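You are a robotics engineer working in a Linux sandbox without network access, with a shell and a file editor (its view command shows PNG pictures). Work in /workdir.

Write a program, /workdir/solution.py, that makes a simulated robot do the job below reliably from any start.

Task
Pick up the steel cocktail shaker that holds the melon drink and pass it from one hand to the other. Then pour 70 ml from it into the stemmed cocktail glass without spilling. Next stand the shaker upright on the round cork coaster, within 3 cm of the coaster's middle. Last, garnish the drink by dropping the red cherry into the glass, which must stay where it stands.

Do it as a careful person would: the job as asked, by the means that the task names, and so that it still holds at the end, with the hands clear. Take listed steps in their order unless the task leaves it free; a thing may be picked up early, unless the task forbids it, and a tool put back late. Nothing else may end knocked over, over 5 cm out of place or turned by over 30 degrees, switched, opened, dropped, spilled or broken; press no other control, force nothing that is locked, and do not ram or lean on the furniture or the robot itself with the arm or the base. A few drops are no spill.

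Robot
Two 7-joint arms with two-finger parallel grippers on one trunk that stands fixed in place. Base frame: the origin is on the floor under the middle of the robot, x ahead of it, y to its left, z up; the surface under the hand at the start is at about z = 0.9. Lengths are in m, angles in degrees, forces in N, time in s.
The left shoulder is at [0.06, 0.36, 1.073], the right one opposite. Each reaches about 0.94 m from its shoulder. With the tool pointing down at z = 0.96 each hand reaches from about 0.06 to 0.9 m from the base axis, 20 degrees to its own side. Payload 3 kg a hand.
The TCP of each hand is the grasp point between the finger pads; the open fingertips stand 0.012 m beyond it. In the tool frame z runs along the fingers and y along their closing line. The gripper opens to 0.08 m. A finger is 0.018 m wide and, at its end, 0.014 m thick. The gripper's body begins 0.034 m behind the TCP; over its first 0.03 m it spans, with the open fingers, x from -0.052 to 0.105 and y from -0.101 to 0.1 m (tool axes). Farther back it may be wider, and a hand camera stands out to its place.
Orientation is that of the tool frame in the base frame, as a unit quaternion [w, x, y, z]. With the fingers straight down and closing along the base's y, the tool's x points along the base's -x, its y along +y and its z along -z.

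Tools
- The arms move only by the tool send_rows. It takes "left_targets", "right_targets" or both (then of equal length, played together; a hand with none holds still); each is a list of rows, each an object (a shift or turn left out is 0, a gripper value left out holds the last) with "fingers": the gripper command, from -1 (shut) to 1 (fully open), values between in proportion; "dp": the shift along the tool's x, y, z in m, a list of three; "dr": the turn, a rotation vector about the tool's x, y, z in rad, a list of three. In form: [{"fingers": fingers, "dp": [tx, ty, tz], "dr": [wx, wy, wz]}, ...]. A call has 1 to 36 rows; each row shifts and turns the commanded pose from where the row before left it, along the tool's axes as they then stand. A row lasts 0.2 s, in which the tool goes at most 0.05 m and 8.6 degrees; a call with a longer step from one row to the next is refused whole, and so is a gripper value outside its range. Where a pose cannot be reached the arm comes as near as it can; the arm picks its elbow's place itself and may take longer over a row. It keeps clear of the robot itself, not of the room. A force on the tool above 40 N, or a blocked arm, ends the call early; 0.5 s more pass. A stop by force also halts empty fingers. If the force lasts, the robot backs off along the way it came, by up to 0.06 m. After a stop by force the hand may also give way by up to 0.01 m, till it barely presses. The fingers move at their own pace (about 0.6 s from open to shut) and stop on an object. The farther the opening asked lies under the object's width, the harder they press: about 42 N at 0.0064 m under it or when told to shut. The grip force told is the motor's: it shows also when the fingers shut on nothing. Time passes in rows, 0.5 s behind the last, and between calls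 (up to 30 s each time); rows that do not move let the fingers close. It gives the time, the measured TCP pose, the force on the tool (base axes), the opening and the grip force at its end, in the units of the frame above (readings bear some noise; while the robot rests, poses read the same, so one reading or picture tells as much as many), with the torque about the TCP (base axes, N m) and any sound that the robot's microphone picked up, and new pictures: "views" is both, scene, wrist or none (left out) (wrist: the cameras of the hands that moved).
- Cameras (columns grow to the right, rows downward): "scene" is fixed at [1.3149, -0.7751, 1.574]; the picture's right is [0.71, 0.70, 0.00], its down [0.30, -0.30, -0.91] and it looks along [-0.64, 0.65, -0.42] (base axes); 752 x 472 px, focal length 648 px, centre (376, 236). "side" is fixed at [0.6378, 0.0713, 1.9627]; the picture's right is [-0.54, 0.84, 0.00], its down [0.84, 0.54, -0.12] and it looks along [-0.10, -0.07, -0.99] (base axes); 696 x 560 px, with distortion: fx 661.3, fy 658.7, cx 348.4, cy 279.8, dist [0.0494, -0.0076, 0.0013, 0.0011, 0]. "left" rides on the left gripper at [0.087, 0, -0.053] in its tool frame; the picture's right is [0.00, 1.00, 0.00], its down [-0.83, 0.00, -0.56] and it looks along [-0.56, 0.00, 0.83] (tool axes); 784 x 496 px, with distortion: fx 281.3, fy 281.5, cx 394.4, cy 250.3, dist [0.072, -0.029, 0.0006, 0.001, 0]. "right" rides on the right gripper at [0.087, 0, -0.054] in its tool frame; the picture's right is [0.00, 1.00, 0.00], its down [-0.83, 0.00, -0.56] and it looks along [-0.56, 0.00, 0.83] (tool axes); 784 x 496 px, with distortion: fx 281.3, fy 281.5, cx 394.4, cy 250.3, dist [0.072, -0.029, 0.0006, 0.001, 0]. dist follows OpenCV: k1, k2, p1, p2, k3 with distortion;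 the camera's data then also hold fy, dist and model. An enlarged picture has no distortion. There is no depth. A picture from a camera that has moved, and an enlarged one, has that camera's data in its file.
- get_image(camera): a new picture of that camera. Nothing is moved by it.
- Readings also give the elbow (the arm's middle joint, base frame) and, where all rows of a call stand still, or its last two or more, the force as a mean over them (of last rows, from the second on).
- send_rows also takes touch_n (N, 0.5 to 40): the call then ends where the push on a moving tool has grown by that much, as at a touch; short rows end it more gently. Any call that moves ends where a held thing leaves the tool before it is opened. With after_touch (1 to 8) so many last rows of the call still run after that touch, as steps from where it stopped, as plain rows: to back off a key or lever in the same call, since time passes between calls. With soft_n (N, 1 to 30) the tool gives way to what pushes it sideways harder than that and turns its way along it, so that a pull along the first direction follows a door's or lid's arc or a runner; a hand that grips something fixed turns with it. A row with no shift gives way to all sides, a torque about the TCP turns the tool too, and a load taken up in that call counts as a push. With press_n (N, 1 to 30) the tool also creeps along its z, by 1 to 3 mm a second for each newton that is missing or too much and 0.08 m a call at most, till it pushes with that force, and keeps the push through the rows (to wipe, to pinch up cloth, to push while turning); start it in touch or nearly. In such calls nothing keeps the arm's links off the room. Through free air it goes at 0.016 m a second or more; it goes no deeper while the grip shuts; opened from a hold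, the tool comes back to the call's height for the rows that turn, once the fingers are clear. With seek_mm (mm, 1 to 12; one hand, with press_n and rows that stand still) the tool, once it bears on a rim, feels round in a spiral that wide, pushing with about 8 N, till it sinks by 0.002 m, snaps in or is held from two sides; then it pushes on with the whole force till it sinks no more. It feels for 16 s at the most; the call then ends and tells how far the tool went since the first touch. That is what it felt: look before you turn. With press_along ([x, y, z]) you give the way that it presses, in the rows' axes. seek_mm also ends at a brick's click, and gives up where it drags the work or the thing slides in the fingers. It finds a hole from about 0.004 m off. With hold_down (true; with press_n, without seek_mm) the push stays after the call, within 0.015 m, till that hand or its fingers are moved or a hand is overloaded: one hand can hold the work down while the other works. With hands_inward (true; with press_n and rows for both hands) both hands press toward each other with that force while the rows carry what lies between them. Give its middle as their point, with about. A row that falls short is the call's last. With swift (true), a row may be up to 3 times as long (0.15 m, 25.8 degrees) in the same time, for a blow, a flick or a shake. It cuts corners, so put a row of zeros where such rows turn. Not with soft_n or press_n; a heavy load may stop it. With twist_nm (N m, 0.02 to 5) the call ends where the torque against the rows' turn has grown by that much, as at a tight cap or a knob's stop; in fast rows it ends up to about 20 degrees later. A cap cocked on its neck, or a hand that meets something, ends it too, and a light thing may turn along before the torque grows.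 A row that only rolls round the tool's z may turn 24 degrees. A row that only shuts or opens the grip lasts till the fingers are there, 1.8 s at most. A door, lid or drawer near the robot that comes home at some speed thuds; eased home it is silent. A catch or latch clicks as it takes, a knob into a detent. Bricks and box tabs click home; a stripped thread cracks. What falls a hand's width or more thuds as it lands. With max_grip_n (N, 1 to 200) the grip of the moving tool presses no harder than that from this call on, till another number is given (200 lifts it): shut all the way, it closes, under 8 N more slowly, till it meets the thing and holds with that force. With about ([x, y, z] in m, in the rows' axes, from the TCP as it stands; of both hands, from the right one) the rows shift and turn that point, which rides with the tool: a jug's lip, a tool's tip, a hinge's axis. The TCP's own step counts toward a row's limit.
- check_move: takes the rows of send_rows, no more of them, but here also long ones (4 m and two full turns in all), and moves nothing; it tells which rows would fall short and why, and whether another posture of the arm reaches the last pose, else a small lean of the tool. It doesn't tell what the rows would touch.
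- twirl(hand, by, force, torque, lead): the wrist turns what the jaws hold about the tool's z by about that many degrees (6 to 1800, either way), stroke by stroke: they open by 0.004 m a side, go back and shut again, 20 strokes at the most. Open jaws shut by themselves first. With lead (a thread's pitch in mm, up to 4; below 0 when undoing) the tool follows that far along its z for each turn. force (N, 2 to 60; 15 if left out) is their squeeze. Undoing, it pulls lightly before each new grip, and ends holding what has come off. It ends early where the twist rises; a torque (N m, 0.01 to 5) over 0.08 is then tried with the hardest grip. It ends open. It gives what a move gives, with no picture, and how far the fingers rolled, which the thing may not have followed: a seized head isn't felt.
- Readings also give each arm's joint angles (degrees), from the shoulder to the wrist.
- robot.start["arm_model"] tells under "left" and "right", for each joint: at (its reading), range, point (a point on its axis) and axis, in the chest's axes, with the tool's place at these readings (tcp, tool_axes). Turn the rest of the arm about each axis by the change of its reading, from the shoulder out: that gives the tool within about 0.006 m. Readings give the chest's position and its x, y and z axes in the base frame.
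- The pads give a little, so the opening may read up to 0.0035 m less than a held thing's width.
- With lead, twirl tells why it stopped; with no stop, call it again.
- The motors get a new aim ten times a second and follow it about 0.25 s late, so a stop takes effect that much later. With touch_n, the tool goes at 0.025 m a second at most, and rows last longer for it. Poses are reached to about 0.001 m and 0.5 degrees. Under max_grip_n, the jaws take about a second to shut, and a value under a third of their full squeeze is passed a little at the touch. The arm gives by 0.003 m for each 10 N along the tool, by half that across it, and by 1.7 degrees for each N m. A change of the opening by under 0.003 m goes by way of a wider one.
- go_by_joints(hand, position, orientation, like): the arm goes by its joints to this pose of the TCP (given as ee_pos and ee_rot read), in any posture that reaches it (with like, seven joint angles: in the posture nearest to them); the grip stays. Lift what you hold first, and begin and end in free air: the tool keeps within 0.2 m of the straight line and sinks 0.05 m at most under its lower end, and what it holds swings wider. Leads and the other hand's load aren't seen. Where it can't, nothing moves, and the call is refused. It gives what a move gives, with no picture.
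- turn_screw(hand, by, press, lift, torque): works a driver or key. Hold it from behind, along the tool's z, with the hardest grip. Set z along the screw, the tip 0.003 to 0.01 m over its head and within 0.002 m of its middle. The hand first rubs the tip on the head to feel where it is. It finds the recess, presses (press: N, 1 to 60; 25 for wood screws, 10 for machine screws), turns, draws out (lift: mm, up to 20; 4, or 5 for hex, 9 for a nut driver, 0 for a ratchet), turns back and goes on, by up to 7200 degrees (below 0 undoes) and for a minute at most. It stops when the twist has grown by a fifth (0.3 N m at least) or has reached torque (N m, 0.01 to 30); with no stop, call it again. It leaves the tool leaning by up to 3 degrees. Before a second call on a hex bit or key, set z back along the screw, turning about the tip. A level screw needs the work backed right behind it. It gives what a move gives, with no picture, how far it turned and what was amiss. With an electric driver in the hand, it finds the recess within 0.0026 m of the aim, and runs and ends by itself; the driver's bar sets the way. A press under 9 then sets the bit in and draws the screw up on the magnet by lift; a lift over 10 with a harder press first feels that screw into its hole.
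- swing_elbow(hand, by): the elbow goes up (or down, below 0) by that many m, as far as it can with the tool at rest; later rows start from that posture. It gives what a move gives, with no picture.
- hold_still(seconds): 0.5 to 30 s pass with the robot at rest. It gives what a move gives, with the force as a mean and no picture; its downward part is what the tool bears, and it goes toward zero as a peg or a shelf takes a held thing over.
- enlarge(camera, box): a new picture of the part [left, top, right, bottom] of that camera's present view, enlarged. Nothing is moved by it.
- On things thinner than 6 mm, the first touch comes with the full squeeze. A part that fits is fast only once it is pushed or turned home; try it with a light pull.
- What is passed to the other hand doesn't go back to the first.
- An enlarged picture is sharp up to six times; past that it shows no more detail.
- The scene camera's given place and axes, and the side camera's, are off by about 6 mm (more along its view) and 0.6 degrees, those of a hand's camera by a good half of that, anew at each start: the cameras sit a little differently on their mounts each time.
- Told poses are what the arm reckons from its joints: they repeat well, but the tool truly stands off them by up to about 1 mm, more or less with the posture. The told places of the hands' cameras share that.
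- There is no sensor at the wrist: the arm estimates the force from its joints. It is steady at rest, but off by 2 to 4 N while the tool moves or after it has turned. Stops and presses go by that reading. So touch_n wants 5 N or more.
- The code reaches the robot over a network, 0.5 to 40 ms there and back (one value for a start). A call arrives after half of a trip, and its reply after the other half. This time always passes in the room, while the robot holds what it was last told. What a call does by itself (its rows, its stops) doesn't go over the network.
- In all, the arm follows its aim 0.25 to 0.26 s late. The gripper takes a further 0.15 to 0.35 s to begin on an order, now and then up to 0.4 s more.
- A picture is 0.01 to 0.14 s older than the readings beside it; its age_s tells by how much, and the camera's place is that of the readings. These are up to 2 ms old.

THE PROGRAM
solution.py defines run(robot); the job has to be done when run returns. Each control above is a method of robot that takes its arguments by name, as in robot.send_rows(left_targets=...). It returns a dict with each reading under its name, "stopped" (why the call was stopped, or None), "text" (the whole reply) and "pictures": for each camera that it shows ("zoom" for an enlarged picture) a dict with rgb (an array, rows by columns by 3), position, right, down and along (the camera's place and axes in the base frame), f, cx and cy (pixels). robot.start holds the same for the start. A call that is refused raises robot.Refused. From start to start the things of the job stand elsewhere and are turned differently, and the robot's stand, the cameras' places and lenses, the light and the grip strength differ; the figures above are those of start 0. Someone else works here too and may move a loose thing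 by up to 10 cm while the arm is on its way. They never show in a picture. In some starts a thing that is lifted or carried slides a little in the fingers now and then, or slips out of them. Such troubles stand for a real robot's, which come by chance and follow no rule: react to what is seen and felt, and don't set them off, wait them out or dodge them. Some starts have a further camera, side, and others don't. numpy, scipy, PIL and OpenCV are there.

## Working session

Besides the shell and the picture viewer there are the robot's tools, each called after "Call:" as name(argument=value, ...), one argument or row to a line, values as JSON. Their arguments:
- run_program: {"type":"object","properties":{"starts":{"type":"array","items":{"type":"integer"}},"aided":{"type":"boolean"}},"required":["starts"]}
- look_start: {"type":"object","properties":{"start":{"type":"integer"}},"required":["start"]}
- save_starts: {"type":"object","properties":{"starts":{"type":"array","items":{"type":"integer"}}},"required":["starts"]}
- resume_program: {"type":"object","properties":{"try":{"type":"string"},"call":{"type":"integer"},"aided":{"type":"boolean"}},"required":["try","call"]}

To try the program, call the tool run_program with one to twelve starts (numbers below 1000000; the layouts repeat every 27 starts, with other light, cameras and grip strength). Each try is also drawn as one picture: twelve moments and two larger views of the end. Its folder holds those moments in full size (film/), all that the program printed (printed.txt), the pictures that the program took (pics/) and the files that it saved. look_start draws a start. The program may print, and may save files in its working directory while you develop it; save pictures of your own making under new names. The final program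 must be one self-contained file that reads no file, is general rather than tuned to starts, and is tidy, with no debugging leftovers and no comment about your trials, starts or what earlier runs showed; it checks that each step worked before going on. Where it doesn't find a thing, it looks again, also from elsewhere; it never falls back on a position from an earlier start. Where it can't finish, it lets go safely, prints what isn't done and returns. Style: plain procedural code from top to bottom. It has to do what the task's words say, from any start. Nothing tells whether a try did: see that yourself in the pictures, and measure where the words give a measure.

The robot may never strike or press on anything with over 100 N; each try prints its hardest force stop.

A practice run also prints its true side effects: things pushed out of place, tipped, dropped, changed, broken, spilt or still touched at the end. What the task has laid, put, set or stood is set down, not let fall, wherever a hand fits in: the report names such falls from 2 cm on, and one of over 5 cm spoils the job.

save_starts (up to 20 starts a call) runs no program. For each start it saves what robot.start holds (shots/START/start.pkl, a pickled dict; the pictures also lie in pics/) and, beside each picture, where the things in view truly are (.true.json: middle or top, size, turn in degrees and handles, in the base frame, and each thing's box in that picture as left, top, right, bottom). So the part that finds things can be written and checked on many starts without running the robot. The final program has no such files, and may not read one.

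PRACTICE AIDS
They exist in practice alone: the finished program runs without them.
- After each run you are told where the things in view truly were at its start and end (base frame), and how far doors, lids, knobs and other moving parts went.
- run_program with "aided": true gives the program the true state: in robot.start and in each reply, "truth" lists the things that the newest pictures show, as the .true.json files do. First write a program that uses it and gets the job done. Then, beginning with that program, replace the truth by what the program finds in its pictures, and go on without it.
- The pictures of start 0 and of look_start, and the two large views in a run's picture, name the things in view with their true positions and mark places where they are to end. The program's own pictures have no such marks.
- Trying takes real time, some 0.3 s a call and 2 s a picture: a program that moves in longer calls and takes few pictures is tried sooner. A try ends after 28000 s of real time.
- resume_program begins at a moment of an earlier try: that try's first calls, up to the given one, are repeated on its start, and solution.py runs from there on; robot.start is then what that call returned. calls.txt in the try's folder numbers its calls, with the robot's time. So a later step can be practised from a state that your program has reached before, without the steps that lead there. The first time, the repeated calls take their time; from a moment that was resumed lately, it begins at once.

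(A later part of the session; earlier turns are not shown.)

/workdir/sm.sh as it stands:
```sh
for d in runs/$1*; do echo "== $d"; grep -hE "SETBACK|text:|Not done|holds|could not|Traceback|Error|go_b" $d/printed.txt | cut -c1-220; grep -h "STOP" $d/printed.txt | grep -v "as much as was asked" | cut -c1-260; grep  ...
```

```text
truly, parts that move: right cocktail shaker strainer turns from 0 (shut) to 104 (open) degrees: 102 at the start, 102 to 104 on the way, 104 at the end; right cocktail shaker lid turns from 0 (shut) to 104 (open) degrees: 102.1 at the start, 99 to 103.1 on the way, 99.2 at the end; second lane button slides from 0 (shut) to 3 (open) mm: -0 at the start, -0 to -0 on the way, -0 at the end; third lane button slides from 0 (shut) to 3 (open) mm: -0 at the start, -0 to -0 on the way, -0 at the end; fourth lane button slides from 0 (shut) to 3 (open) mm: -0 at the start, -0 to -0 on the way, -0 at the end
1  21] F [-0.7, -0.4, -3.0] w 0.0419 23.2 STOP stopped in row 10 (right hand): the force on the tool changed by as much as was asked; the commanded pose now lies on the row's line, as far along as the tool got 
   #131 195s send r1 [ 0.582 -0.007  0.984] [ 31  15  -4 132 140  60  22] F [-0.4, 0.2, -0.7] w 0.07 0.1  
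   #132 197s send r5 [ 0.544 -0.073  0.989] [ 27   6  -7 144 134  65  22] F [-0.5, 0.3, -0.8] w 0.07 0.1  
  RING left (array([0.602, 0.028, 0.906]), 0.5433052778244019)
  RING right (array([0.6027, 0.0233, 0.906 ]), 0.40680986642837524)
   #135 200s send l8 [0.521 0.43  1.116] [-13   4 -24 132  78 109  43] F [-1.0, -1.5, -0.6] w 0.0799 0.0  
   #136 202s send r8 [ 0.495 -0.279  1.146] [ 10 -29 -20 155  94  64  50] F [-0.8, -0.8, -0.6] w 0.07 0.0  
   #137 203s send l1 [0.521 0.429 1.116] [-13   4 -24 132  78 109  43] F [-1.6, -0.7, 0.0] w 0.05 0.0  
   #138 209s send l25 [0.66  0.346 1.114] [  9   8  -8 102   1  70 -40] F [-2.1, -1.3, -2.8] w 0.05 0.0  
  PLAN left the cherry: 1.00 az 140 pitch 90
  SPOT #139 cherry ['left'] shift 0.0065 [0.6545 0.3459 0.91  ] 0.0 ERR [-0.5 -0.1]
   #140 211s send l6 [0.656 0.346 0.965] [  8  15  -8 115   2  49 -40] F [-2.4, -3.4, -0.4] w 0.05 0.0  
  SPOT #141 cherry ['left'] shift 0.0021 [0.6566 0.3464 0.91  ] 0.0 ERR [1.6 0.4]
   #142 213s send l7 [0.656 0.346 0.914] [ 10  20  -9 117   4  43 -42] F [-2.9, -2.6, -2.2] w 0.05 0.1  
   #143 215s send l1 [0.656 0.346 0.914] [ 10  20  -9 117   4  43 -42] F [-3.4, -2.6, -2.3] w 0.0182 14.5  
   #144 216s send l4 [0.657 0.346 0.965] [ 10  15 -10 115   3  50 -41] F [-1.7, -3.4, -2.8] w 0.0182 13.9  
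   #145 218s send l8 [0.657 0.347 1.114] [ 10   7 -10 103   1  70 -40] F [-4.0, -1.4, -2.7] w 0.0182 14.1  
   #146 220s send l7 [0.733 0.201 1.139] [ 18  42  -5  44  -4 107 -32] F [-3.3, -2.6, -1.1] w 0.0182 14.3  
  PLAN left the glass: 1.00 az 135 pitch 75
  SPOT #147 glass ['left'] shift 0.0017 [0.7219 0.2087 1.04  ] 0.0 ERR [-1.1  0.7]
   #148 223s send l7 [0.723 0.209 1.058] [ 18  34  -5  69  -5  89 -30] F [-2.8, -2.9, -3.6] w 0.0182 13.8  
   #149 224s send l1 [0.723 0.209 1.058] [ 18  34  -5  69  -5  89 -30] F [-2.8, -1.9, -3.2] w 0.0401 0.1  
   #150 225s send l4 [0.731 0.2   1.137] [ 18  41  -4  47  -5 105 -32] F [-0.9, -1.7, -3.4] w 0.0401 0.0  
   #151 226s send l4 [0.741 0.31  1.185] [ 10  43  -6  36  -6 112 -42] F [-2.6, -2.6, -1.5] w 0.0401 0.1  
  SPOT #155 cherry ['scene', 'right', 'left', 'side'] shift None [0.6566 0.3464 0.91  ] 0.0 ERR [-62.4 129.4]

start 125: the program ran to its end; ended at 209 s after 141 calls; force stops 0; side effects: none; picture: runs/019_start125/film.png
truly, at the start (base frame, m): right cocktail shaker middle [0.708, 0.364, 0.979], turned -90.0 degrees; cocktail glass middle [0.851, -0.001, 0.97], turned -2.0 degrees; coaster middle [0.665, -0.111, 0.903], turned 107.0 degrees; cocktail cherry middle [0.711, 0.101, 0.91], turned 89.0 degrees; right cocktail shaker strainer middle [0.723, 0.327, 1.105], turned to 102.0 degrees (shut 0.0, open 104.0); right cocktail shaker lid middle [0.729, 0.408, 1.099], turned to 102.1 degrees (shut 0.0, open 104.0)
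truly, at the end (base frame, m): right cocktail shaker middle [0.659, -0.112, 0.985], turned 131.0 degrees; cocktail glass middle [0.851, -0.001, 0.97], turned -2.0 degrees; coaster middle [0.666, -0.111, 0.903], turned 107.0 degrees; cocktail cherry middle [0.85, 0.012, 1.004], turned 175.0 degrees; right cocktail shaker lid middle [0.671, -0.159, 1.105], turned to 101.0 degrees (shut 0.0, open 104.0); right cocktail shaker strainer middle [0.623, -0.094, 1.111], turned to 102.3 degrees (shut 0.0, open 104.0); lime wedge middle [0.76, -0.286, 0.909], turned -90.0 degrees; third lane button middle [0.97, 0.239, 0.9], slid to -0.0 (shut 0.0, open 0.003); lane drive switch middle [0.663, -0.7, 0.915], turned to 90.0 degrees (shut 0.0, open 90.0)
truly, parts that move: right cocktail shaker strainer turns from 0 (shut) to 104 (open) degrees: 102 at the start, 101.6 to 102.3 on the way, 102.3 at the end; right cocktail shaker lid turns from 0 (shut) to 104 (open) degrees: 102.1 at the start, 100.7 to 103.9 on the way, 101 at the end; third lane button slides from 0 (shut) to 3 (open) mm: -0 at the start, -0 to -0 on the way, -0 at the end; second lane button slides from 0 (shut) to 3 (open) mm: -0 at the start, -0 to -0 on the way, -0 at the end; fourth lane button slides from 0 (shut) to 3 (open) mm: -0 at the start, -0 to -0 on the way, -0 at the end; fifth lane button slides from 0 (shut) to 3 (open) mm: -0 at the start, -0 to -0 on the way, -0 at the end; lane drive switch turns from 0 (shut) to 90 (open) degrees: 90 at the start, 90 to 90 on the way, 90 at the end
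 150  55  15] F [2.1, 1.9, -4.1] w 0.042 21.9 STOP stopped in row 10 (right hand): the force on the tool changed by as much as was asked; the commanded pose now lies on the row's line, as far along as the tool got 
   #117 176s send r1 [ 0.636 -0.132  0.985] [ 12  12   4 134 149  54  16] F [0.1, 2.8, -0.6] w 0.07 0.1  
   #118 177s send r5 [ 0.58  -0.18   0.992] [  9   2   2 147 145  58  17] F [1.1, 3.2, -0.5] w 0.07 0.1  
  RING left (array([ 0.666, -0.108,  0.906]), 0.5186384916305542)
  RING right (array([ 0.6653, -0.1113,  0.906 ]), 0.4165312647819519)
   #121 180s send l8 [0.729 0.272 1.191] [ -4  39 -11  66  78 115  69] F [-3.3, 1.7, -1.1] w 0.08 0.1  
   #122 182s send r8 [ 0.505 -0.365  1.153] [ -4 -33 -12 158 102  55  51] F [1.0, 0.9, -1.3] w 0.07 0.0  
   #123 184s send l1 [0.73  0.272 1.19 ] [ -5  39 -11  66  78 115  69] F [-5.9, 4.2, -1.1] w 0.05 0.0  
   #124 188s send l17 [0.715 0.098 1.115] [ 43  32 -30  71  16  81  14] F [0.8, -2.2, 0.4] w 0.05 0.1  
  PLAN left the cherry: 1.00 az -180 pitch 90
  SPOT #125 cherry ['left'] shift 0.0037 [0.7105 0.0982 0.91  ] 0.0 ERR [-0.5 -2.8]
   #126 190s send l7 [0.711 0.099 0.965] [ 45  36 -29  87  19  62  12] F [0.6, -1.0, -0.4] w 0.05 0.1  
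  SPOT #127 cherry ['left'] shift 0.0015 [0.7097 0.0995 0.91  ] 0.0 ERR [-1.3 -1.5]
   #128 192s send l7 [0.709 0.098 0.914] [ 44  39 -27  90  20  56  10] F [-0.4, -1.6, 1.2] w 0.05 0.1  
   #129 194s send l1 [0.709 0.098 0.914] [ 44  39 -27  90  20  56  10] F [-0.3, -1.5, -0.1] w 0.0192 12.7  
   #130 196s send l4 [0.71  0.1   0.965] [ 44  36 -28  88  18  61  12] F [-1.9, -2.7, -0.4] w 0.0192 12.5  
   #131 198s send l8 [0.71  0.098 1.115] [ 44  31 -31  73  15  81  14] F [-1.0, -1.5, -0.9] w 0.0192 12.7  
   #132 202s send l19 [0.838 0.039 1.138] [ 24  46 -18  55  64  65  98] F [-3.5, 2.7, -1.6] w 0.0192 12.8  
  PLAN left the glass: 1.00 az -75 pitch 38
  SPOT #133 glass ['left'] shift 0.0022 [ 0.8493 -0.0014  1.04  ] 0.0 ERR [-1.7 -0.4]
   #134 205s send l6 [ 0.85  -0.002  1.078] [ 25  54 -15  49  66  60  99] F [-4.4, 2.9, 0.0] w 0.0192 13.1  
   #135 206s send l1 [ 0.849 -0.002  1.078] [ 25  54 -15  49  66  60  99] F [-4.1, 3.3, 0.3] w 0.04 0.1  
   #136 207s send l4 [0.839 0.036 1.138] [ 26  46 -20  54  67  65  99] F [-3.8, 2.4, -1.5] w 0.04 0.1  
   #137 209s send l7 [0.818 0.232 1.28 ] [  9  38 -21  48  64  87 100] F [-3.8, 1.3, -1.7] w 0.04 0.0  
  SPOT #141 cherry ['scene', 'right', 'left', 'side'] shift None [0.7097 0.0995 0.91  ] 0.0 ERR [-140.3   87.5]
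```

```bash
cd /workdir && bash sm.sh 019 2>&1 | head -150; wc -l src/*
```

```text
== runs/019_start108
The glass holds 71 ml.
0.4/0.0 54.8/0.0 57.3/0.0 59.8/0.0 62.4/0.0 64.8/0.0 67.4/0.0 69.8/0.0 72.5/0.0 75.1/2.9 77.2/26.7 78.2/43.9 78.5/51.4 78.5/46.5 79.6/61.5 79.6/56.2 79.9/65.5 79.9/60.6 80.0/69.7 80.0/64.6 80.1/72.0 80.1/66.7 80.4/73.7 80.4/68.4 80.3/75.7 80.3/70.4 0.3/70.6 0.3/70.5 
  SPOT #3 glass ['left'] shift None [0.7664 0.0667 1.04  ] 0.0 ERR [-5.6 -6.3]
== runs/019_start109
The glass holds 71 ml.
0.3/0.0 54.9/0.0 57.4/0.0 60.2/0.0 62.3/0.0 64.9/0.0 67.6/0.0 70.0/0.0 72.5/0.0 75.1/2.7 77.8/14.5 79.6/46.3 79.3/50.1 79.3/45.4 80.1/60.3 80.1/54.8 80.3/64.7 80.3/59.6 80.9/68.3 80.9/63.3 80.9/71.2 80.9/65.9 81.1/72.9 81.1/67.6 81.3/73.5 81.3/68.0 81.5/76.8 81.5/71.1 0.4/71.1 0.3/71.1 
== runs/019_start110
The glass holds 69 ml.
0.6/0.0 52.2/0.0 54.4/0.0 56.8/0.0 59.5/0.0 62.0/0.0 64.4/0.0 67.0/0.0 69.4/0.0 71.8/0.0 74.4/1.0 76.8/12.2 78.9/46.3 78.2/49.4 79.3/56.2 79.3/51.1 80.2/64.3 80.2/59.0 80.2/68.1 80.2/63.0 80.4/71.4 80.4/66.1 80.5/73.1 80.5/67.7 80.6/74.3 80.6/68.8 0.1/68.8 0.0/68.7 
  SPOT #0 glass ['scene', 'right', 'left', 'side'] shift None None None ERR None
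  SPOT #4 glass ['scene', 'right', 'left', 'side'] shift None None None ERR None
== runs/019_start113
The glass holds 69 ml.
0.1/0.0 54.9/0.0 57.5/0.0 59.7/0.0 62.4/0.0 65.0/0.0 67.3/0.0 69.8/0.0 72.5/0.0 74.8/2.2 77.3/25.4 78.4/41.3 79.0/49.6 79.4/57.4 79.4/52.3 80.0/64.7 80.0/59.8 80.5/65.8 80.5/60.9 80.8/71.1 80.8/65.9 80.6/72.9 80.6/67.4 80.7/74.4 80.7/69.0 0.1/69.0 0.1/68.9 
  SPOT #3 glass ['left'] shift None [0.6971 0.156  1.04  ] 0.0 ERR [-2.9  1. ]
== runs/019_start114
The glass holds 70 ml.
0.1/0.0 55.0/0.0 55.2/0.0 57.8/0.0 60.5/0.0 62.7/0.0 65.1/0.0 67.9/0.0 70.1/0.0 72.6/0.0 75.0/14.3 77.0/25.5 78.5/43.9 78.9/53.1 78.9/48.3 79.7/62.7 79.7/57.5 79.7/66.1 79.7/61.2 80.0/69.7 80.0/64.6 80.2/70.8 80.2/65.7 80.4/71.3 80.4/66.1 80.7/73.0 80.7/67.8 80.8/74.6 80.8/69.4 0.1/69.6 0.1/69.6 
  SPOT #0 glass ['scene', 'right', 'left', 'side'] shift None None None ERR None
  SPOT #4 glass ['scene', 'right', 'left', 'side'] shift None None None ERR None
== runs/019_start116
The glass holds 69 ml.
0.3/0.0 55.0/0.0 57.4/0.0 59.9/0.0 62.6/0.0 64.9/0.0 67.5/0.0 69.9/0.0 72.3/0.0 75.1/5.8 77.2/28.9 78.2/43.3 78.8/51.5 78.8/46.8 79.7/60.3 79.7/55.1 79.9/66.7 80.0/61.7 80.0/70.1 80.0/64.9 80.4/70.7 80.4/65.5 80.5/73.1 80.5/67.8 80.6/74.2 80.6/68.9 0.3/68.8 0.3/68.8 
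== runs/019_start117
The glass holds 69 ml.
0.5/0.0 55.0/0.0 57.6/0.0 60.2/0.0 62.5/0.0 64.9/0.0 67.7/0.0 70.1/0.0 72.3/0.0 75.0/3.3 77.5/25.8 78.5/43.7 78.8/51.7 78.8/46.9 80.0/60.3 80.0/55.0 80.2/64.8 80.2/59.9 80.3/69.4 80.3/64.3 80.4/71.7 80.4/66.4 80.6/73.2 80.6/67.8 80.8/74.0 80.8/68.6 0.2/68.6 0.2/68.6 
  SPOT #3 glass ['left'] shift None [ 0.7631 -0.0173  1.04  ] 0.0 ERR [-0.9 -2.3]
== runs/019_start118
The glass holds 69 ml.
  PLAN left the shaker: 0.53 az -31 pitch 3
0.4/0.0 55.1/0.0 57.4/0.0 60.0/0.0 62.4/0.0 65.1/0.0 67.6/0.0 70.0/0.0 72.5/0.0 74.8/3.0 77.2/27.1 78.3/42.8 78.9/52.9 78.9/48.1 79.8/61.2 79.8/55.7 80.0/64.2 80.0/59.2 80.3/69.1 80.3/64.0 80.1/72.0 80.1/66.8 80.1/73.9 80.1/68.6 0.3/68.6 0.1/68.6 
== runs/019_start119
The glass holds 69 ml.
0.2/9.7 51.9/10.0 54.5/9.9 56.7/9.9 59.3/10.0 61.8/9.9 64.3/10.0 66.7/10.0 69.5/10.0 71.8/9.9 74.4/8.3 77.0/15.9 79.1/47.3 78.7/51.3 78.7/46.3 79.8/59.8 79.8/54.5 80.1/66.0 80.1/60.8 80.0/69.9 80.0/64.8 80.4/71.1 80.4/66.0 80.5/74.1 80.5/68.7 0.3/68.6 0.3/68.7 
== runs/019_start121
The glass holds 69 ml.
0.3/0.0 54.9/0.0 57.4/0.0 59.9/0.0 62.1/0.0 64.7/0.0 67.1/0.0 69.8/0.0 72.3/0.0 74.7/7.9 77.3/24.7 78.5/40.5 79.0/50.8 79.0/45.9 80.0/61.9 80.0/56.6 80.1/65.5 80.1/60.5 80.3/67.8 80.3/62.8 80.6/70.1 80.6/65.0 80.6/71.4 80.6/66.2 80.9/74.2 80.9/68.8 0.5/68.8 0.4/68.7 
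== runs/019_start123
The glass holds 69 ml.
   #10 24s send l8 [0.581 0.418 1.133] [ -6 -19  -8 148 131  46  34] F [0.3, 3.5, 0.5] w 0.0049 25.3 STOP stopped in row 7 (left hand): the held thing left the tool; the commanded pose is now the measured one 
0.5/0.0 55.0/0.0 57.7/0.0 60.0/0.0 62.7/0.0 65.3/0.0 67.6/0.0 70.0/0.0 72.4/0.0 75.0/3.6 77.4/26.8 78.5/43.0 78.7/52.9 78.7/48.2 79.9/60.1 79.9/54.8 80.3/64.7 80.3/59.3 80.5/68.7 80.5/63.7 80.5/70.2 80.5/65.0 80.8/72.3 80.8/67.1 80.7/74.8 80.7/69.3 0.1/69.2 0.1/69.2 
  SPOT #15 shaker ['left'] shift 0.0343 [0.5975 0.45   0.9   ] -14.9 ERR [1.5 0. ]
  SPOT #17 glass ['left'] shift None [0.7256 0.2093 1.04  ] 0.0 ERR [2.6 1.3]
== runs/019_start125
The glass holds 69 ml.
0.2/0.0 54.7/0.0 57.4/0.0 60.1/0.0 62.2/0.0 64.9/0.0 67.2/0.0 69.9/0.0 72.3/0.2 74.5/4.9 77.2/21.5 78.6/48.2 78.7/52.6 78.7/47.6 79.6/61.2 79.6/55.8 79.9/65.4 79.9/60.6 80.3/68.9 80.3/63.7 80.1/70.7 80.1/65.4 80.5/71.0 80.5/65.8 80.6/74.6 80.6/69.1 0.1/69.5 0.1/69.5 
  SPOT #3 glass ['left'] shift None [ 0.8435 -0.0037  1.04  ] 0.0 ERR [-7.5 -2.7]
  123 src/a_base.py
  350 src/b_vision.py
  143 src/c_arms.py
  139 src/d_moves.py
  157 src/e_look.py
   38 src/f_meter.py
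  507 src/g_steps.py
   81 src/z_dev.py
 1538 total
```

```bash
cd /workdir && cat src/a_base.py src/c_arms.py src/d_moves.py
```

```text
"""Serve a melon cocktail.

The left hand lifts the shaker by its barrel and passes it to the right hand, which takes it by
the block on its back. The right hand pours in small steps while the left hand's camera meters
the drink in the glass, then stands the shaker on the coaster. Last, the cherry is dropped in.

A pose is a pair (position, rotation matrix). Lengths are in m and angles in degrees.
"""
from itertools import product
from types import SimpleNamespace

import cv2
import numpy as np
from scipy.spatial.transform import Rotation

AHEAD, LEFT, UP = np.eye(3)
HANDS = ("left", "right")
TABLE = 0.9
WORK_AREA = ((0.40, 1.00), (-0.62, 0.75))

# The shaker's frame: origin under the barrel's middle, z up its axis, x toward the block.
BARREL_R, RIM_R, SHAKER_H = 0.0335, 0.035, 0.158
BLOCKS = ((0.033, 0.066, 0.02, 0.002, 0.099), (0.034, 0.058, 0.0175, 0.100, 0.145))
FLAPS = ((50, 0.0535, 0.035), (-50, 0.047, 0.031))
GLASS_R, GLASS_TOP = 0.05, TABLE + 0.14
# The inside of the glass's bowl: its radius at depths under the rim.
BOWL_DEPTHS = np.array([0.0, 10, 17, 22.4, 27.2, 33.8, 40.6, 45, 48, 49]) / 1000
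BOWL_RADII = np.array([49.3, 48.9, 47.4, 45.1, 42.0, 36.8, 28.1, 19.5, 10, 0]) / 1000
COASTER_R, COASTER_TOP = 0.05, TABLE + 0.006
CHERRY_R, CHERRY_Z = 0.011, TABLE + 0.010

CAMERA_AT, CAMERA_DIP = np.array([0.087, 0.0, -0.0534]), 34.3
BARREL_GRIP_H, BLOCK_GRIP_H, LIP_AZIMUTH = 0.108, 0.076, -130
POUR_ML, ML_PER_DEGREE = 70, 11
CARRY_Z = GLASS_TOP + 0.035
CLEAR_Z = 1.33
# The fingers' azimuth and pitch.
CHERRY_GRIPS = list(product(range(-180, 180, 20), (90, 110, 72, 55, 40)))
CHERRY_DROPS = list(product(range(-180, 180, 15), (75, 55, 38, 24)))


class Setback(Exception):
    """Something did not go as planned."""


# ---------------------------------------------------------------- geometry

def unit(v):
    return v / np.linalg.norm(v, axis=-1, keepdims=True)


def turn(axis, degrees):
    return Rotation.from_rotvec(np.radians(degrees) * np.asarray(axis, float)).as_matrix()


def heading(degrees):
    return np.array([np.cos(np.radians(degrees)), np.sin(np.radians(degrees)), 0.0])


def bearing(v):
    return np.degrees(np.arctan2(v[1], v[0]))


def at_height(p, z):
    return np.array([p[0], p[1], z])


def apart(a, b):
    """Horizontal distance."""
    return float(np.hypot(a[0] - b[0], a[1] - b[1]))


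def chain(a, b):
    return a[0] + a[1] @ b[0], a[1] @ b[1]


def inverse(a):
    return -a[1].T @ a[0], a[1].T


def shifted(pose, up=0.0, back=0.0):
    """The pose raised, and drawn back along its own z."""
    return pose[0] + up * UP - back * pose[1][:, 2], pose[1]


def rotation_vector(R):
    v = np.array([R[2, 1] - R[1, 2], R[0, 2] - R[2, 0], R[1, 0] - R[0, 1]]) / 2
    sine, cosine = np.linalg.norm(v), (np.trace(R) - 1) / 2
    if cosine < -0.9:
        return Rotation.from_matrix(R).as_rotvec()
    return v if sine < 1e-9 else v / sine * np.arctan2(sine, cosine)


def gap(a, b):
    """Distance and angle between two poses."""
    return np.linalg.norm(a[0] - b[0]), np.degrees(np.linalg.norm(rotation_vector(a[1].T @ b[1])))


def tilt_of(R):
    return np.degrees(np.arccos(np.clip(R[2, 2], -1, 1)))


def tool_axes(azimuth, pitch, camera_on_top=True):
    """The fingers point to the azimuth, pitch degrees below level, and close on a level line."""
    p = np.radians(pitch)
    z = heading(azimuth) * np.cos(p) - UP * np.sin(p)
    x = (heading(azimuth) * np.sin(p) + UP * np.cos(p)) * (1 if camera_on_top else -1)
    return np.c_[x, np.cross(z, x), z]


def between(start, poses, step, degrees):
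    """Poses at small steps along the straight lines from start through the given poses."""
    out = []
    for end in poses:
        distance, angle = gap(start, end)
        n = max(1, int(np.ceil(max(distance / step, angle / degrees))))
        spin = rotation_vector(start[1].T @ end[1])
        for k in np.arange(1, n + 1) / n:
            out.append((start[0] + k * (end[0] - start[0]), start[1] @ turn(spin, np.degrees(k))))
        start = end
    return out


# ---------------------------------------------------------------- a model of the arms

def read_arm(start, hand):
    model = start["arm_model"][hand]
    chest, chest_axes = np.array(start["chest position"]), np.array(start["chest axes"]).T
    axes = unit(np.array(model["axis"]) @ chest_axes.T)
    low, high = np.radians(model["range"]).T
    return {"at": np.radians(model["at"]), "low": low, "high": high, "axes": axes,
            "points": np.array(model["point"]) @ chest_axes.T + chest,
            "skew": np.array([np.cross(np.eye(3), axis) for axis in axes]),
            "blade_side": -1 if hand == "left" else 1, "tcp": chest_axes @ model["tcp"] + chest,
            "tool": Rotation.from_matrix(chest_axes @ np.array(model["tool_axes"]).T).as_matrix()}


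def arm_frames(arm, q):
    """Tool positions and rotations, and the joints' points and axes, for rows of joint angles (rad)."""
    change = (q - arm["at"])[..., None, None]
    turns = np.eye(3) + np.sin(change) * arm["skew"] + (1 - np.cos(change)) * (arm["skew"] @ arm["skew"])
    R, t = np.tile(np.eye(3), (len(q), 1, 1)), np.zeros((len(q), 3))
    points, axes = np.empty((2, len(q), 7, 3))
    for i in range(7):
        points[:, i], axes[:, i] = R @ arm["points"][i] + t, R @ arm["axes"][i]
        R = R @ turns[:, i]
        t = points[:, i] - R @ arm["points"][i]
    return R @ arm["tcp"] + t, R @ arm["tool"], points, axes


def solve_joints(arm, q, positions, rotations, rounds, ease):
    """Joint angles near q for the tool poses, eased away from the limits, and by how much they miss."""
    for k in range(rounds + 1):
        tcp, R, points, axes = arm_frames(arm, q)
        twist = np.cross(R, rotations, axis=1).sum(axis=2) / 2
        miss = np.hstack([positions - tcp, 0.3 * twist])
        if k == rounds:
            return q, np.linalg.norm(miss, axis=1) + ((R * rotations).sum(axis=(1, 2)) < 0)
        J = np.concatenate([np.cross(axes, tcp[:, None] - points), 0.3 * axes], axis=2).transpose(0, 2, 1)
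        drift = -ease * (k < rounds - 2) * (2 * (q - arm["low"]) / (arm["high"] - arm["low"]) - 1)[..., None] ** 5
        Jt = J.transpose(0, 2, 1)
        step = (drift + Jt @ np.linalg.solve(J @ Jt + 1e-4 * np.eye(6), miss[..., None] - J @ drift))[..., 0]
        step /= np.maximum(1, abs(step).max(axis=1, keepdims=True) / 0.35)
        q = np.clip(q + step, arm["low"], arm["high"])


def joint_margin(arm, q):
    return np.degrees(np.minimum(q - arm["low"], arm["high"] - q).min(axis=-1))


def postures_at(arm, pose, count=6):
    """Some clearly different postures that reach a pose with the elbow up."""
    seeds = np.random.default_rng(0).uniform([-60, -50, -60, 50, -150, 20, -150], [60, 60, 60, 160, 150, 140, 100], (80, 7))
    q, miss = solve_joints(arm, np.radians(seeds), pose[0][None], pose[1][None], 40, 0.1)
    fitting = q[(miss < 0.001) & (joint_margin(arm, q) > 8) & (abs(q[:, [0, 2]]).max(axis=1) < np.radians(75))]
    chosen = []
    for posture in sorted(fitting, key=lambda f: abs(f[2])):
        if all(abs(posture - other).max() > np.radians(18) for other in chosen):
            chosen.append(posture)
    return chosen[:count]


# ---------------------------------------------------------------- keeping clear

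# Balls are rows (x, y, z, radius). Obstacles are upright drums with rounded edges:
# rows (x, y, radius, bottom, top, rounding).
HAND_BALLS = np.array([[0, y, -0.066, 0.034] for y in (-0.07, -0.035, 0, 0.035, 0.07)]
                      + [[-0.028, 0, -0.066, 0.026], [0.045, 0, -0.07, 0.028], [0.082, 0, -0.066, 0.03],
                         [0, 0, -0.13, 0.047], [0, 0, -0.18, 0.05], [0, 0, -0.22, 0.052], [0, 0, -0.255, 0.05]])
SHAKER_BALLS = np.array([[0, 0, z, 0.038] for z in (0.03, 0.065, 0.1, 0.135)]
                        + [[0.047, 0, z, 0.026] for z in (0.02, 0.055, 0.09, 0.125)]
                        + [[*(reach * heading(azimuth))[:2], 0.208, 0.045] for azimuth, reach, _ in FLAPS])
DRUMS = {"glass": [(0, 0, GLASS_R + 0.002, 0.11, 0.14), (0, 0, 0.043, 0.1, 0.11), (0, 0, 0.034, 0, 0.1)],
         "cherry": [(0, 0, CHERRY_R, 0, 0.021)],
         "coaster": [],
         "shaker": [(0, 0, 0.036, 0, 0.165), (0.048, 0, 0.026, 0, 0.155)]
         + [(*(reach * heading(azimuth))[:2], radius, 0.16, 0.265) for azimuth, reach, radius in FLAPS]}
BEYOND_WORK_AREA = (0.7, WORK_AREA[1][0] - 1, 1, TABLE, TABLE + 0.06, 0)


def placed(pose, balls):
    return np.c_[balls[:, :3] @ pose[1].T + pose[0], balls[:, 3]]


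def finger_balls(width):
    return np.array([[0, side * (width / 2 + out), z, radius] for side in (-1, 1)
                     for out, z, radius in ((0.006, 0.002, 0.011), (0.011, -0.02, 0.015))])


def arm_balls(arm, q, tool_balls):
    """For each posture, the given balls of its tool frame and then balls that cover the links."""
    tcp, R, points, axes = arm_frames(arm, q)
    shoulder, elbow, wrist, side = points[:, 1], points[:, 3], points[:, 4], arm["blade_side"] * axes[:, 5]
    forearm = axes[:, 4] * np.sign((axes[:, 4] * (wrist - elbow)).sum(axis=1, keepdims=True))
    links = [(shoulder, 0.11), ((shoulder + points[:, 2]) / 2, 0.08), (points[:, 2], 0.08), (elbow, 0.1),
             (wrist - 0.3 * forearm, 0.07), (wrist - 0.21 * forearm, 0.062), (wrist, 0.06),
             (wrist + 0.045 * side, 0.058), (wrist + 0.085 * side, 0.048), (wrist - 0.02 * side, 0.06),
             (wrist - 0.07 * forearm + 0.085 * side, 0.04), (wrist - 0.14 * forearm + 0.06 * side, 0.045)]
    riding = np.concatenate([tool_balls[..., :3] @ R.transpose(0, 2, 1) + tcp[:, None], tool_balls[..., 3:]], axis=2)
    return np.concatenate([riding] + [np.c_[middle, np.full(len(q), radius)][:, None] for middle, radius in links], axis=1)


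def as_obstacles(balls):
    x, y, z, radius = balls.T
    return np.c_[x, y, 0 * x, z, z, radius]


def clearance(balls, obstacles):
    """The least distance from each set of balls to its obstacles."""
    x, y, z, radius = np.moveaxis(balls.astype(np.float32), -1, 0)[..., None]
    ox, oy, wide, bottom, top, rounding = np.moveaxis(obstacles.astype(np.float32), -1, 0)[..., None, :]
    beside = np.maximum(np.sqrt((x - ox) ** 2 + (y - oy) ** 2) - wide, 0)
    beyond = np.maximum(np.maximum(bottom - z, z - top), 0)
    return (np.sqrt(beside ** 2 + beyond ** 2) - rounding - radius).min(axis=(-1, -2), initial=1)


def rehearse(arm, postures, paths):
    """Grade paths on the model, each from its own posture: 0 if it cannot be done, 1 with room to spare.

    A path is a list of straight legs (end pose, balls that ride on the tool, obstacles).
    """
    q = np.array(postures)
    grade = np.ones(len(q))
    positions, rotations = arm_frames(arm, q)[:2]
    for legs in zip(*paths):
        poses, riding, obstacles = zip(*legs)
        ends, end_rotations = (np.array(part) for part in zip(*poses))
        riding, obstacles = np.array(riding), np.array(obstacles)
        spins = Rotation.from_matrix(rotations.transpose(0, 2, 1) @ end_rotations).as_rotvec()
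        steps = 1 + int(max(np.linalg.norm(ends - positions, axis=1).max() / 0.04, np.linalg.norm(spins, axis=1).max() / 0.2))
        for k in np.arange(1, steps + 1) / steps:
            live = np.flatnonzero(grade > 0)
            if not len(live):
                return np.zeros(len(q))
            before = q[live]
            q[live], miss = solve_joints(arm, before, (positions + k * (ends - positions))[live],
                                         rotations[live] @ Rotation.from_rotvec(k * spins[live]).as_matrix(), 3, 0)
            balls = arm_balls(arm, q[live], riding[live])
            links_height = (balls[..., 2] - balls[..., 3])[:, riding.shape[1]:].min(axis=1) - TABLE
            grade[live] = np.min([grade[live], miss < 0.002, (joint_margin(arm, q[live]) - 1) / 10,
                                  (40 - np.degrees(abs(q[live] - before).max(axis=1))) / 15,
                                  (links_height - 0.015) / 0.045, (clearance(balls, obstacles[live]) - 0.003) / 0.027], axis=0)
        positions, rotations = ends, end_rotations
    return np.maximum(grade, 0)


# ---------------------------------------------------------------- moving

def tool_pose(w, hand):
    return np.array(w.now[hand + "_ee_pos"]), Rotation.from_quat(np.roll(w.now[hand + "_ee_rot"], -1)).as_matrix()


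def posture(w, hand):
    return np.radians(w.now[hand + "_joint angles"])


def width(w, hand):
    return w.now[hand + "_grip_width"]


def other(hand):
    return HANDS[hand == "left"]


def set_fingers(w, hand, opening, **options):
    w.now = w.robot.send_rows(**{hand + "_targets": [{"fingers": opening / 0.04 - 1}]}, **options)


def send_path(w, hand, poses, step=0.035, degrees=7, start=None, **options):
    """Move along straight lines through the poses. Returns why the arm stopped early, or None."""
    here, rows = start or tool_pose(w, hand), []
    for pose in between(here, poses, step, degrees):
        rows.append({"dp": (here[1].T @ (pose[0] - here[0])).tolist(), "dr": rotation_vector(here[1].T @ pose[1]).tolist()})
        here = pose
    for k in range(0, len(rows), 36):
        w.now = w.robot.send_rows(**{hand + "_targets": rows[k:k + 36]}, **options)
        if w.now["stopped"]:
            return w.now["stopped"]
    return None


def move(w, hand, poses, **options):
    stopped = send_path(w, hand, poses, **options)
    distance, angle = gap(tool_pose(w, hand), poses[-1])
    if stopped or distance > 0.01 or angle > 5:
        raise Setback(f"the {hand} hand did not get there ({stopped or 'it fell short'})")


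def riding_balls(opening=0.08, hold=None):
    """Balls for the hand and, given its pose in the tool frame, the shaker."""
    return np.vstack([HAND_BALLS, finger_balls(opening)] + ([placed(hold, SHAKER_BALLS)] if hold else []))


def present_balls(w, hand):
    return riding_balls(width(w, hand), w.hold if w.holder == hand else None)


def obstacles_for(w, hand, but=()):
    """The other arm with its load and the things on the bar top, but for those named."""
    rows, beside = [BEYOND_WORK_AREA], other(hand)
    if "arm" not in but:
        riding = riding_balls(width(w, beside)) if "shaker" in but else present_balls(w, beside)
        rows += list(as_obstacles(arm_balls(w.arms[beside], posture(w, beside)[None], riding[None])[0]))
    for name, pose in w.things.items():
        if name not in but:
            rows += [[*(pose[0] + pose[1] @ [x, y, 0])[:2], radius, TABLE + bottom, TABLE + top, 0]
                     for x, y, radius, bottom, top in DRUMS[name]]
    return np.array(rows)


def best_of(grades, costs):
    """The index of the best path that can be done, or None."""
    worth = np.where(grades > 0, np.sqrt(grades) - costs, -np.inf)
    return int(np.argmax(worth)) if grades.max() > 0 else None


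def choose(w, hand, paths, costs, purpose):
    """The index of the best of the paths from where the arm stands."""
    best = best_of(rehearse(w.arms[hand], [posture(w, hand)] * len(paths), paths), np.array(costs))
    if best is None:
        raise Setback(f"the {hand} hand has no clear way to {purpose}")
    return best


def overhead(arm, pose):
    """A pose high over the things: above the given one, or as much nearer to the shoulder as the reach demands."""
    top = at_height(pose[0], max(pose[0][2], CLEAR_Z))
    wrist = top - 0.21 * pose[1][:, 2] - arm["points"][0]
    too_far = np.hypot(*wrist[:2]) - np.sqrt(max(0.68 ** 2 - wrist[2] ** 2, 0.09))
    return top - max(too_far, 0) * unit(at_height(wrist, 0)), pose[1]


def swing_is_clear(arm, start, end, riding, obstacles):
    """Whether the arm stays well clear of everything when its joints go evenly from one posture to another."""
    balls = arm_balls(arm, np.linspace(start, end, 16), np.tile(riding, (16, 1, 1)))
    return clearance(balls, obstacles).min() > 0.04 and (balls[..., 2] - balls[..., 3]).min() > TABLE + 0.05


def plan_approach(w, hand, paths, costs):
    """The best way onto one of the paths: straight, over the top, or over the top in another posture.

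    Returns its worth, the path's index, the poses on the way and the other posture; or None.
    """
    arm, here, q = w.arms[hand], tool_pose(w, hand), posture(w, hand)
    free = present_balls(w, hand), obstacles_for(w, hand)
    over, tops = overhead(arm, here), [overhead(arm, path[0][0]) for path in paths]

    def graded(ways):
        grades = rehearse(arm, [q if new is None else new for _, _, new, _ in ways],
                          [[(pose, *free) for pose in lead] + paths[k] for k, lead, new, _ in ways])
        extra = np.array([costs[k] + cost for k, _, _, cost in ways])
        best = best_of(grades, extra)
        return [] if best is None else [(np.sqrt(grades[best]) - extra[best], *ways[best][:3])]

    plans = graded([(k, [here, here], None, 0.0) for k in range(len(paths))]
                   + [(k, [over, top], None, 0.05) for k, top in enumerate(tops)])
    good_enough = plans and plans[0][0] > 0.7 - min(costs)
    if not good_enough and w.holder is None and rehearse(arm, [q], [[(over, *free)]])[0] > 0:
        lifted = solve_joints(arm, q[None], over[0][None], over[1][None], 12, 0)[0][0]
        known, ways = {}, []
        for k, top in enumerate(tops):
            key = top[0].tobytes() + top[1].tobytes()
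            if key not in known:
                known[key] = [new for new in postures_at(arm, top) if swing_is_clear(arm, lifted, new, *free)]
            ways += [(k, [top], new, 0.15) for new in known[key]]
        plans += graded(ways) if ways else []
    return max(plans, key=lambda plan: plan[0], default=None)


def approach(w, hand, paths, costs, purpose):
    """Bring the hand to the first pose of the best of the paths and return that path's index."""
    for _ in range(3):
        plan = plan_approach(w, hand, paths, costs)
        if plan is None:
            break
        _, k, lead, new_posture = plan
        if new_posture is None:
            move(w, hand, lead + [paths[k][0][0]])
            return k
        move(w, hand, [overhead(w.arms[hand], tool_pose(w, hand))])
        w.now = w.robot.go_by_joints(hand=hand, position=lead[0][0].tolist(), like=np.degrees(new_posture).tolist(),
                                     orientation=np.roll(Rotation.from_matrix(lead[0][1]).as_quat(), 1).tolist())
    raise Setback(f"the {hand} hand has no clear way to {purpose}")
```

```bash
cd /workdir && cat src/e_look.py src/f_meter.py
```

```text
# ---------------------------------------------------------------- looking

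def corrected(w, camera, pic):
    """The picture with its camera's name and, for a hand's camera, its truer place."""
    pic = dict(pic, camera=camera)
    if camera in HANDS:
        pic["position"] = pic["position"] + tool_pose(w, camera)[1] @ w.offsets[camera]
    return pic


def picture(w, camera):
    return corrected(w, camera, w.robot.get_image(camera=camera)["pictures"][camera])


def facing(pics, point):
    """The pictures that show this point, those of the hands if there are any."""
    showing = [pic for pic in pics if (point - pic["position"]) @ pic["along"] > 0.03
               and in_picture(pic, project(pic, point), 15)]
    return [pic for pic in showing if pic["camera"] in HANDS] or showing


def best_fit(pics, guesses, outline_from, modes, height, strength):
    """The best supported fit of any guess to any one picture."""
    fits = []
    for guess in guesses:
        for pic in facing(pics, at_height(guess[0], height)):
            distance = np.linalg.norm(guess[0] - pic["position"])
            pose, support = fit_outline([pic], outline_from, guess, modes, strength=strength)
            fits.append((support - 0.3 * distance, support, pose))
    return max(fits, key=lambda fit: fit[0], default=(0, 0, None))[1:]


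def spot_shaker(w, pics):
    known = w.things.get("shaker")
    modes = [shift_mode(AHEAD, 0.01), shift_mode(LEFT, 0.01), turn_mode(UP, 20)]
    places = [place for place, _ in search_shaker(pics)[:2]]
    for spin in (0, 60, -60, 120, -120, 180):
        R = turn(UP, spin) @ (known[1] if known else np.eye(3))
        guesses = [(place, R) for place in places + ([known[0]] if known else [])]
        support, pose = best_fit(pics, guesses, shaker_outline, modes, TABLE + 0.12, edge_strength)
        if support > 0.45:
            return pose
    return None


def spot_glass(w, pics):
    places = [place for place, _ in search_glass(pics)[:2]] + ([w.things["glass"][0]] if "glass" in w.things else [])
    support, pose = best_fit(pics, [(at_height(place, GLASS_TOP), np.eye(3)) for place in places], glass_outline,
                             [shift_mode(AHEAD, 0.01), shift_mode(LEFT, 0.01)], GLASS_TOP, line_strength)
    return pose if support > 0.55 else None


def best_find(pics, find):
    """The find of the picture that shows the thing best, hands' cameras and near ones first."""
    finds = [(found, pic) for found, pic in zip(map(find, pics), pics) if found]
    worth = [fit - 0.4 * np.linalg.norm(place - pic["position"]) + 0.15 * (pic["camera"] in HANDS) for (place, fit), pic in finds]
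    return (finds[int(np.argmax(worth))][0][0], np.eye(3)) if finds else None


def spot_coaster(w, pics):
    return best_find(pics, find_coaster)


def spot_cherry(w, pics):
    return best_find(pics, find_cherry)


SPOTTERS = {"shaker": spot_shaker, "glass": spot_glass, "coaster": spot_coaster, "cherry": spot_cherry}


def spot(w, name, pics):
    """Note where the pictures show a thing. Returns how far it is from where it was, or None if unseen."""
    pose = SPOTTERS[name](w, pics)
    if pose is None:
        return None
    shift = apart(pose[0], w.things.get(name, pose)[0])
    w.things[name] = pose
    return shift


def view_pose(target, azimuth, elevation, distance):
    """The tool pose that aims the hand's camera at the target, looking along the azimuth."""
    R = tool_axes(azimuth, elevation - CAMERA_DIP)
    return target - distance * tool_axes(azimuth, elevation)[:, 2] - R @ CAMERA_AT, R


def take_view(w, hand, target, views, costs, obstacles, but=()):
    """Aim the hand's camera at the target from the best of the views (azimuth, elevation, distance)."""
    paths, kept = [], []
    for view, cost in zip(views, costs):
        pose = view_pose(target, *view)
        line = np.c_[np.linspace(target, pose[0] + pose[1] @ CAMERA_AT, 12), np.full(12, 0.01)]
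        hidden = np.clip(1 - clearance(line, obstacles_for(w, hand, but)) / 0.04, 0, 1)
        paths.append([(pose, present_balls(w, hand), obstacles)])
        kept.append(cost + 0.5 * hidden)
    return views[approach(w, hand, paths, kept, "a place to look from")]


def search(w, name):
    """Find a thing anew: with all cameras as they stand, then from other places over the bar top."""
    if spot(w, name, [picture(w, camera) for camera in w.cameras]) is not None:
        return
    for y, hand in ((0.15, "left"), (-0.15, "right"), (0.45, "left"), (-0.4, "right"), (-0.1, "left")):
        if hand == w.holder:
            continue
        views = list(product((-60, -30, 0, 30, 60), (55, 75), (0.5,)))
        try:
            take_view(w, hand, np.array([0.7, y, TABLE]), views, [abs(v[0]) / 600 for v in views], obstacles_for(w, hand))
        except Setback:
            continue
        if spot(w, name, [picture(w, hand)]) is not None:
            return
    raise Setback(f"the {name} is not to be seen")


def survey(w):
    """Learn from the first pictures how the hands' cameras sit and where the things are."""
    for hand in HANDS:
        offset = pad_offset(w.robot.start["pictures"][hand], tool_pose(w, hand))
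        if offset is not None:
            w.offsets[hand] = offset
    pics = [corrected(w, camera, pic) for camera, pic in w.robot.start["pictures"].items()]
    for name in SPOTTERS:
        spot(w, name, pics)


def find_the_rest(w):
    for name in SPOTTERS:
        if name not in w.things:
            search(w, name)


def held_shaker(w):
    return chain(tool_pose(w, w.holder), w.hold)


def measure_hold(w, cameras):
    """Update the shaker's pose in the hand, where it can slide and swing between the pads. Returns if it was seen."""
    tcp, R = inverse(w.hold)
    modes = [shift_mode(R[:, 0], 0.012), shift_mode(R[:, 1], 0.0015), shift_mode(R[:, 2], 0.004),
             turn_mode(R[:, 1], 8, tcp), turn_mode(UP, 3 if w.holder == "left" else 0.5)]
    pics = [shrunk(picture(w, camera), 2) for camera in cameras]
    pose, support = fit_outline(pics, shaker_outline, held_shaker(w), modes, searches=4, trust=0.1)
    if support > 0.4:
        w.hold = chain(inverse(tool_pose(w, w.holder)), pose)
    return support > 0.4


def check_hold(w, both_cameras=False):
    """Make sure that the shaker is still in the hand, and note how it lies there now."""
    if w.holder is None or width(w, w.holder) < 0.028:
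        w.holder = None
        raise Setback("the shaker has slipped out of the hand")
    if not (both_cameras and measure_hold(w, HANDS)):
        measure_hold(w, [w.holder])


def box_around(pic, point, reach):
    """The part of a picture that shows what lies within reach of a point."""
    middle, half = project(pic, point), pic["f"] * reach / np.linalg.norm(point - pic["position"])
    corners = np.r_[middle - [half, 0.8 * half], middle + [half, 0.8 * half]]
    return np.clip(corners, 0, pic["rgb"].shape[1::-1] * 2).astype(int).tolist()


def drink_in_glass(w, box):
    """The drink in the glass in ml, from how high it stands on the bowl's far wall in a close-up."""
    pic = corrected(w, "left", w.robot.enlarge(camera="left", box=box)["pictures"]["zoom"])
    modes = [shift_mode(axis, 0.004) for axis in np.eye(3)]
    (rim, _), support = fit_outline([pic], glass_outline, w.things["glass"], modes, strength=line_strength)
    if support < 0.5 or apart(rim, w.things["glass"][0]) > 0.012:
        raise Setback("the glass is no longer where the drink falls")
    depths = np.arange(0.004, BOWL_DEPTHS[-1], 0.0001)
    radii = np.interp(depths, BOWL_DEPTHS, BOWL_RADII)
    far = bearing(rim - pic["position"])
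    wall = np.array([rim + radii[:, None] * heading(far + side) - depths[:, None] * UP for side in range(-60, 61, 2)])
    red, green, blue = np.moveaxis(sample(colours(pic), project(pic, wall)), -1, 0)
    wet = np.clip(((2 * green - red - blue) / (green + 0.1) - 0.2) / 0.3, 0, 1).mean(axis=0)
    slices = np.pi * radii ** 2 * 0.0001 * 1e6
    rise = np.maximum(np.diff(wet, prepend=wet[0]), 0) * (depths < 0.042)
    jumps = np.convolve(rise, np.ones(11), "same")
    if jumps.max() < 0.25:  # no level line: little drink, or a choppy one
        return float(wet @ slices)
    under = np.cumsum(slices[::-1])[::-1]
    return float(np.convolve(rise * under, np.ones(11), "same")[jumps.argmax()] / jumps.max())


def settled_drink(w, box):
    """The drink in the glass in ml. It stands too high while it is stirred up, so near the mark give it time."""
    reading = drink_in_glass(w, box)
    if reading < POUR_ML - 20:
        return reading
    w.now = w.robot.hold_still(seconds=2.5)
    return drink_in_glass(w, box)
```

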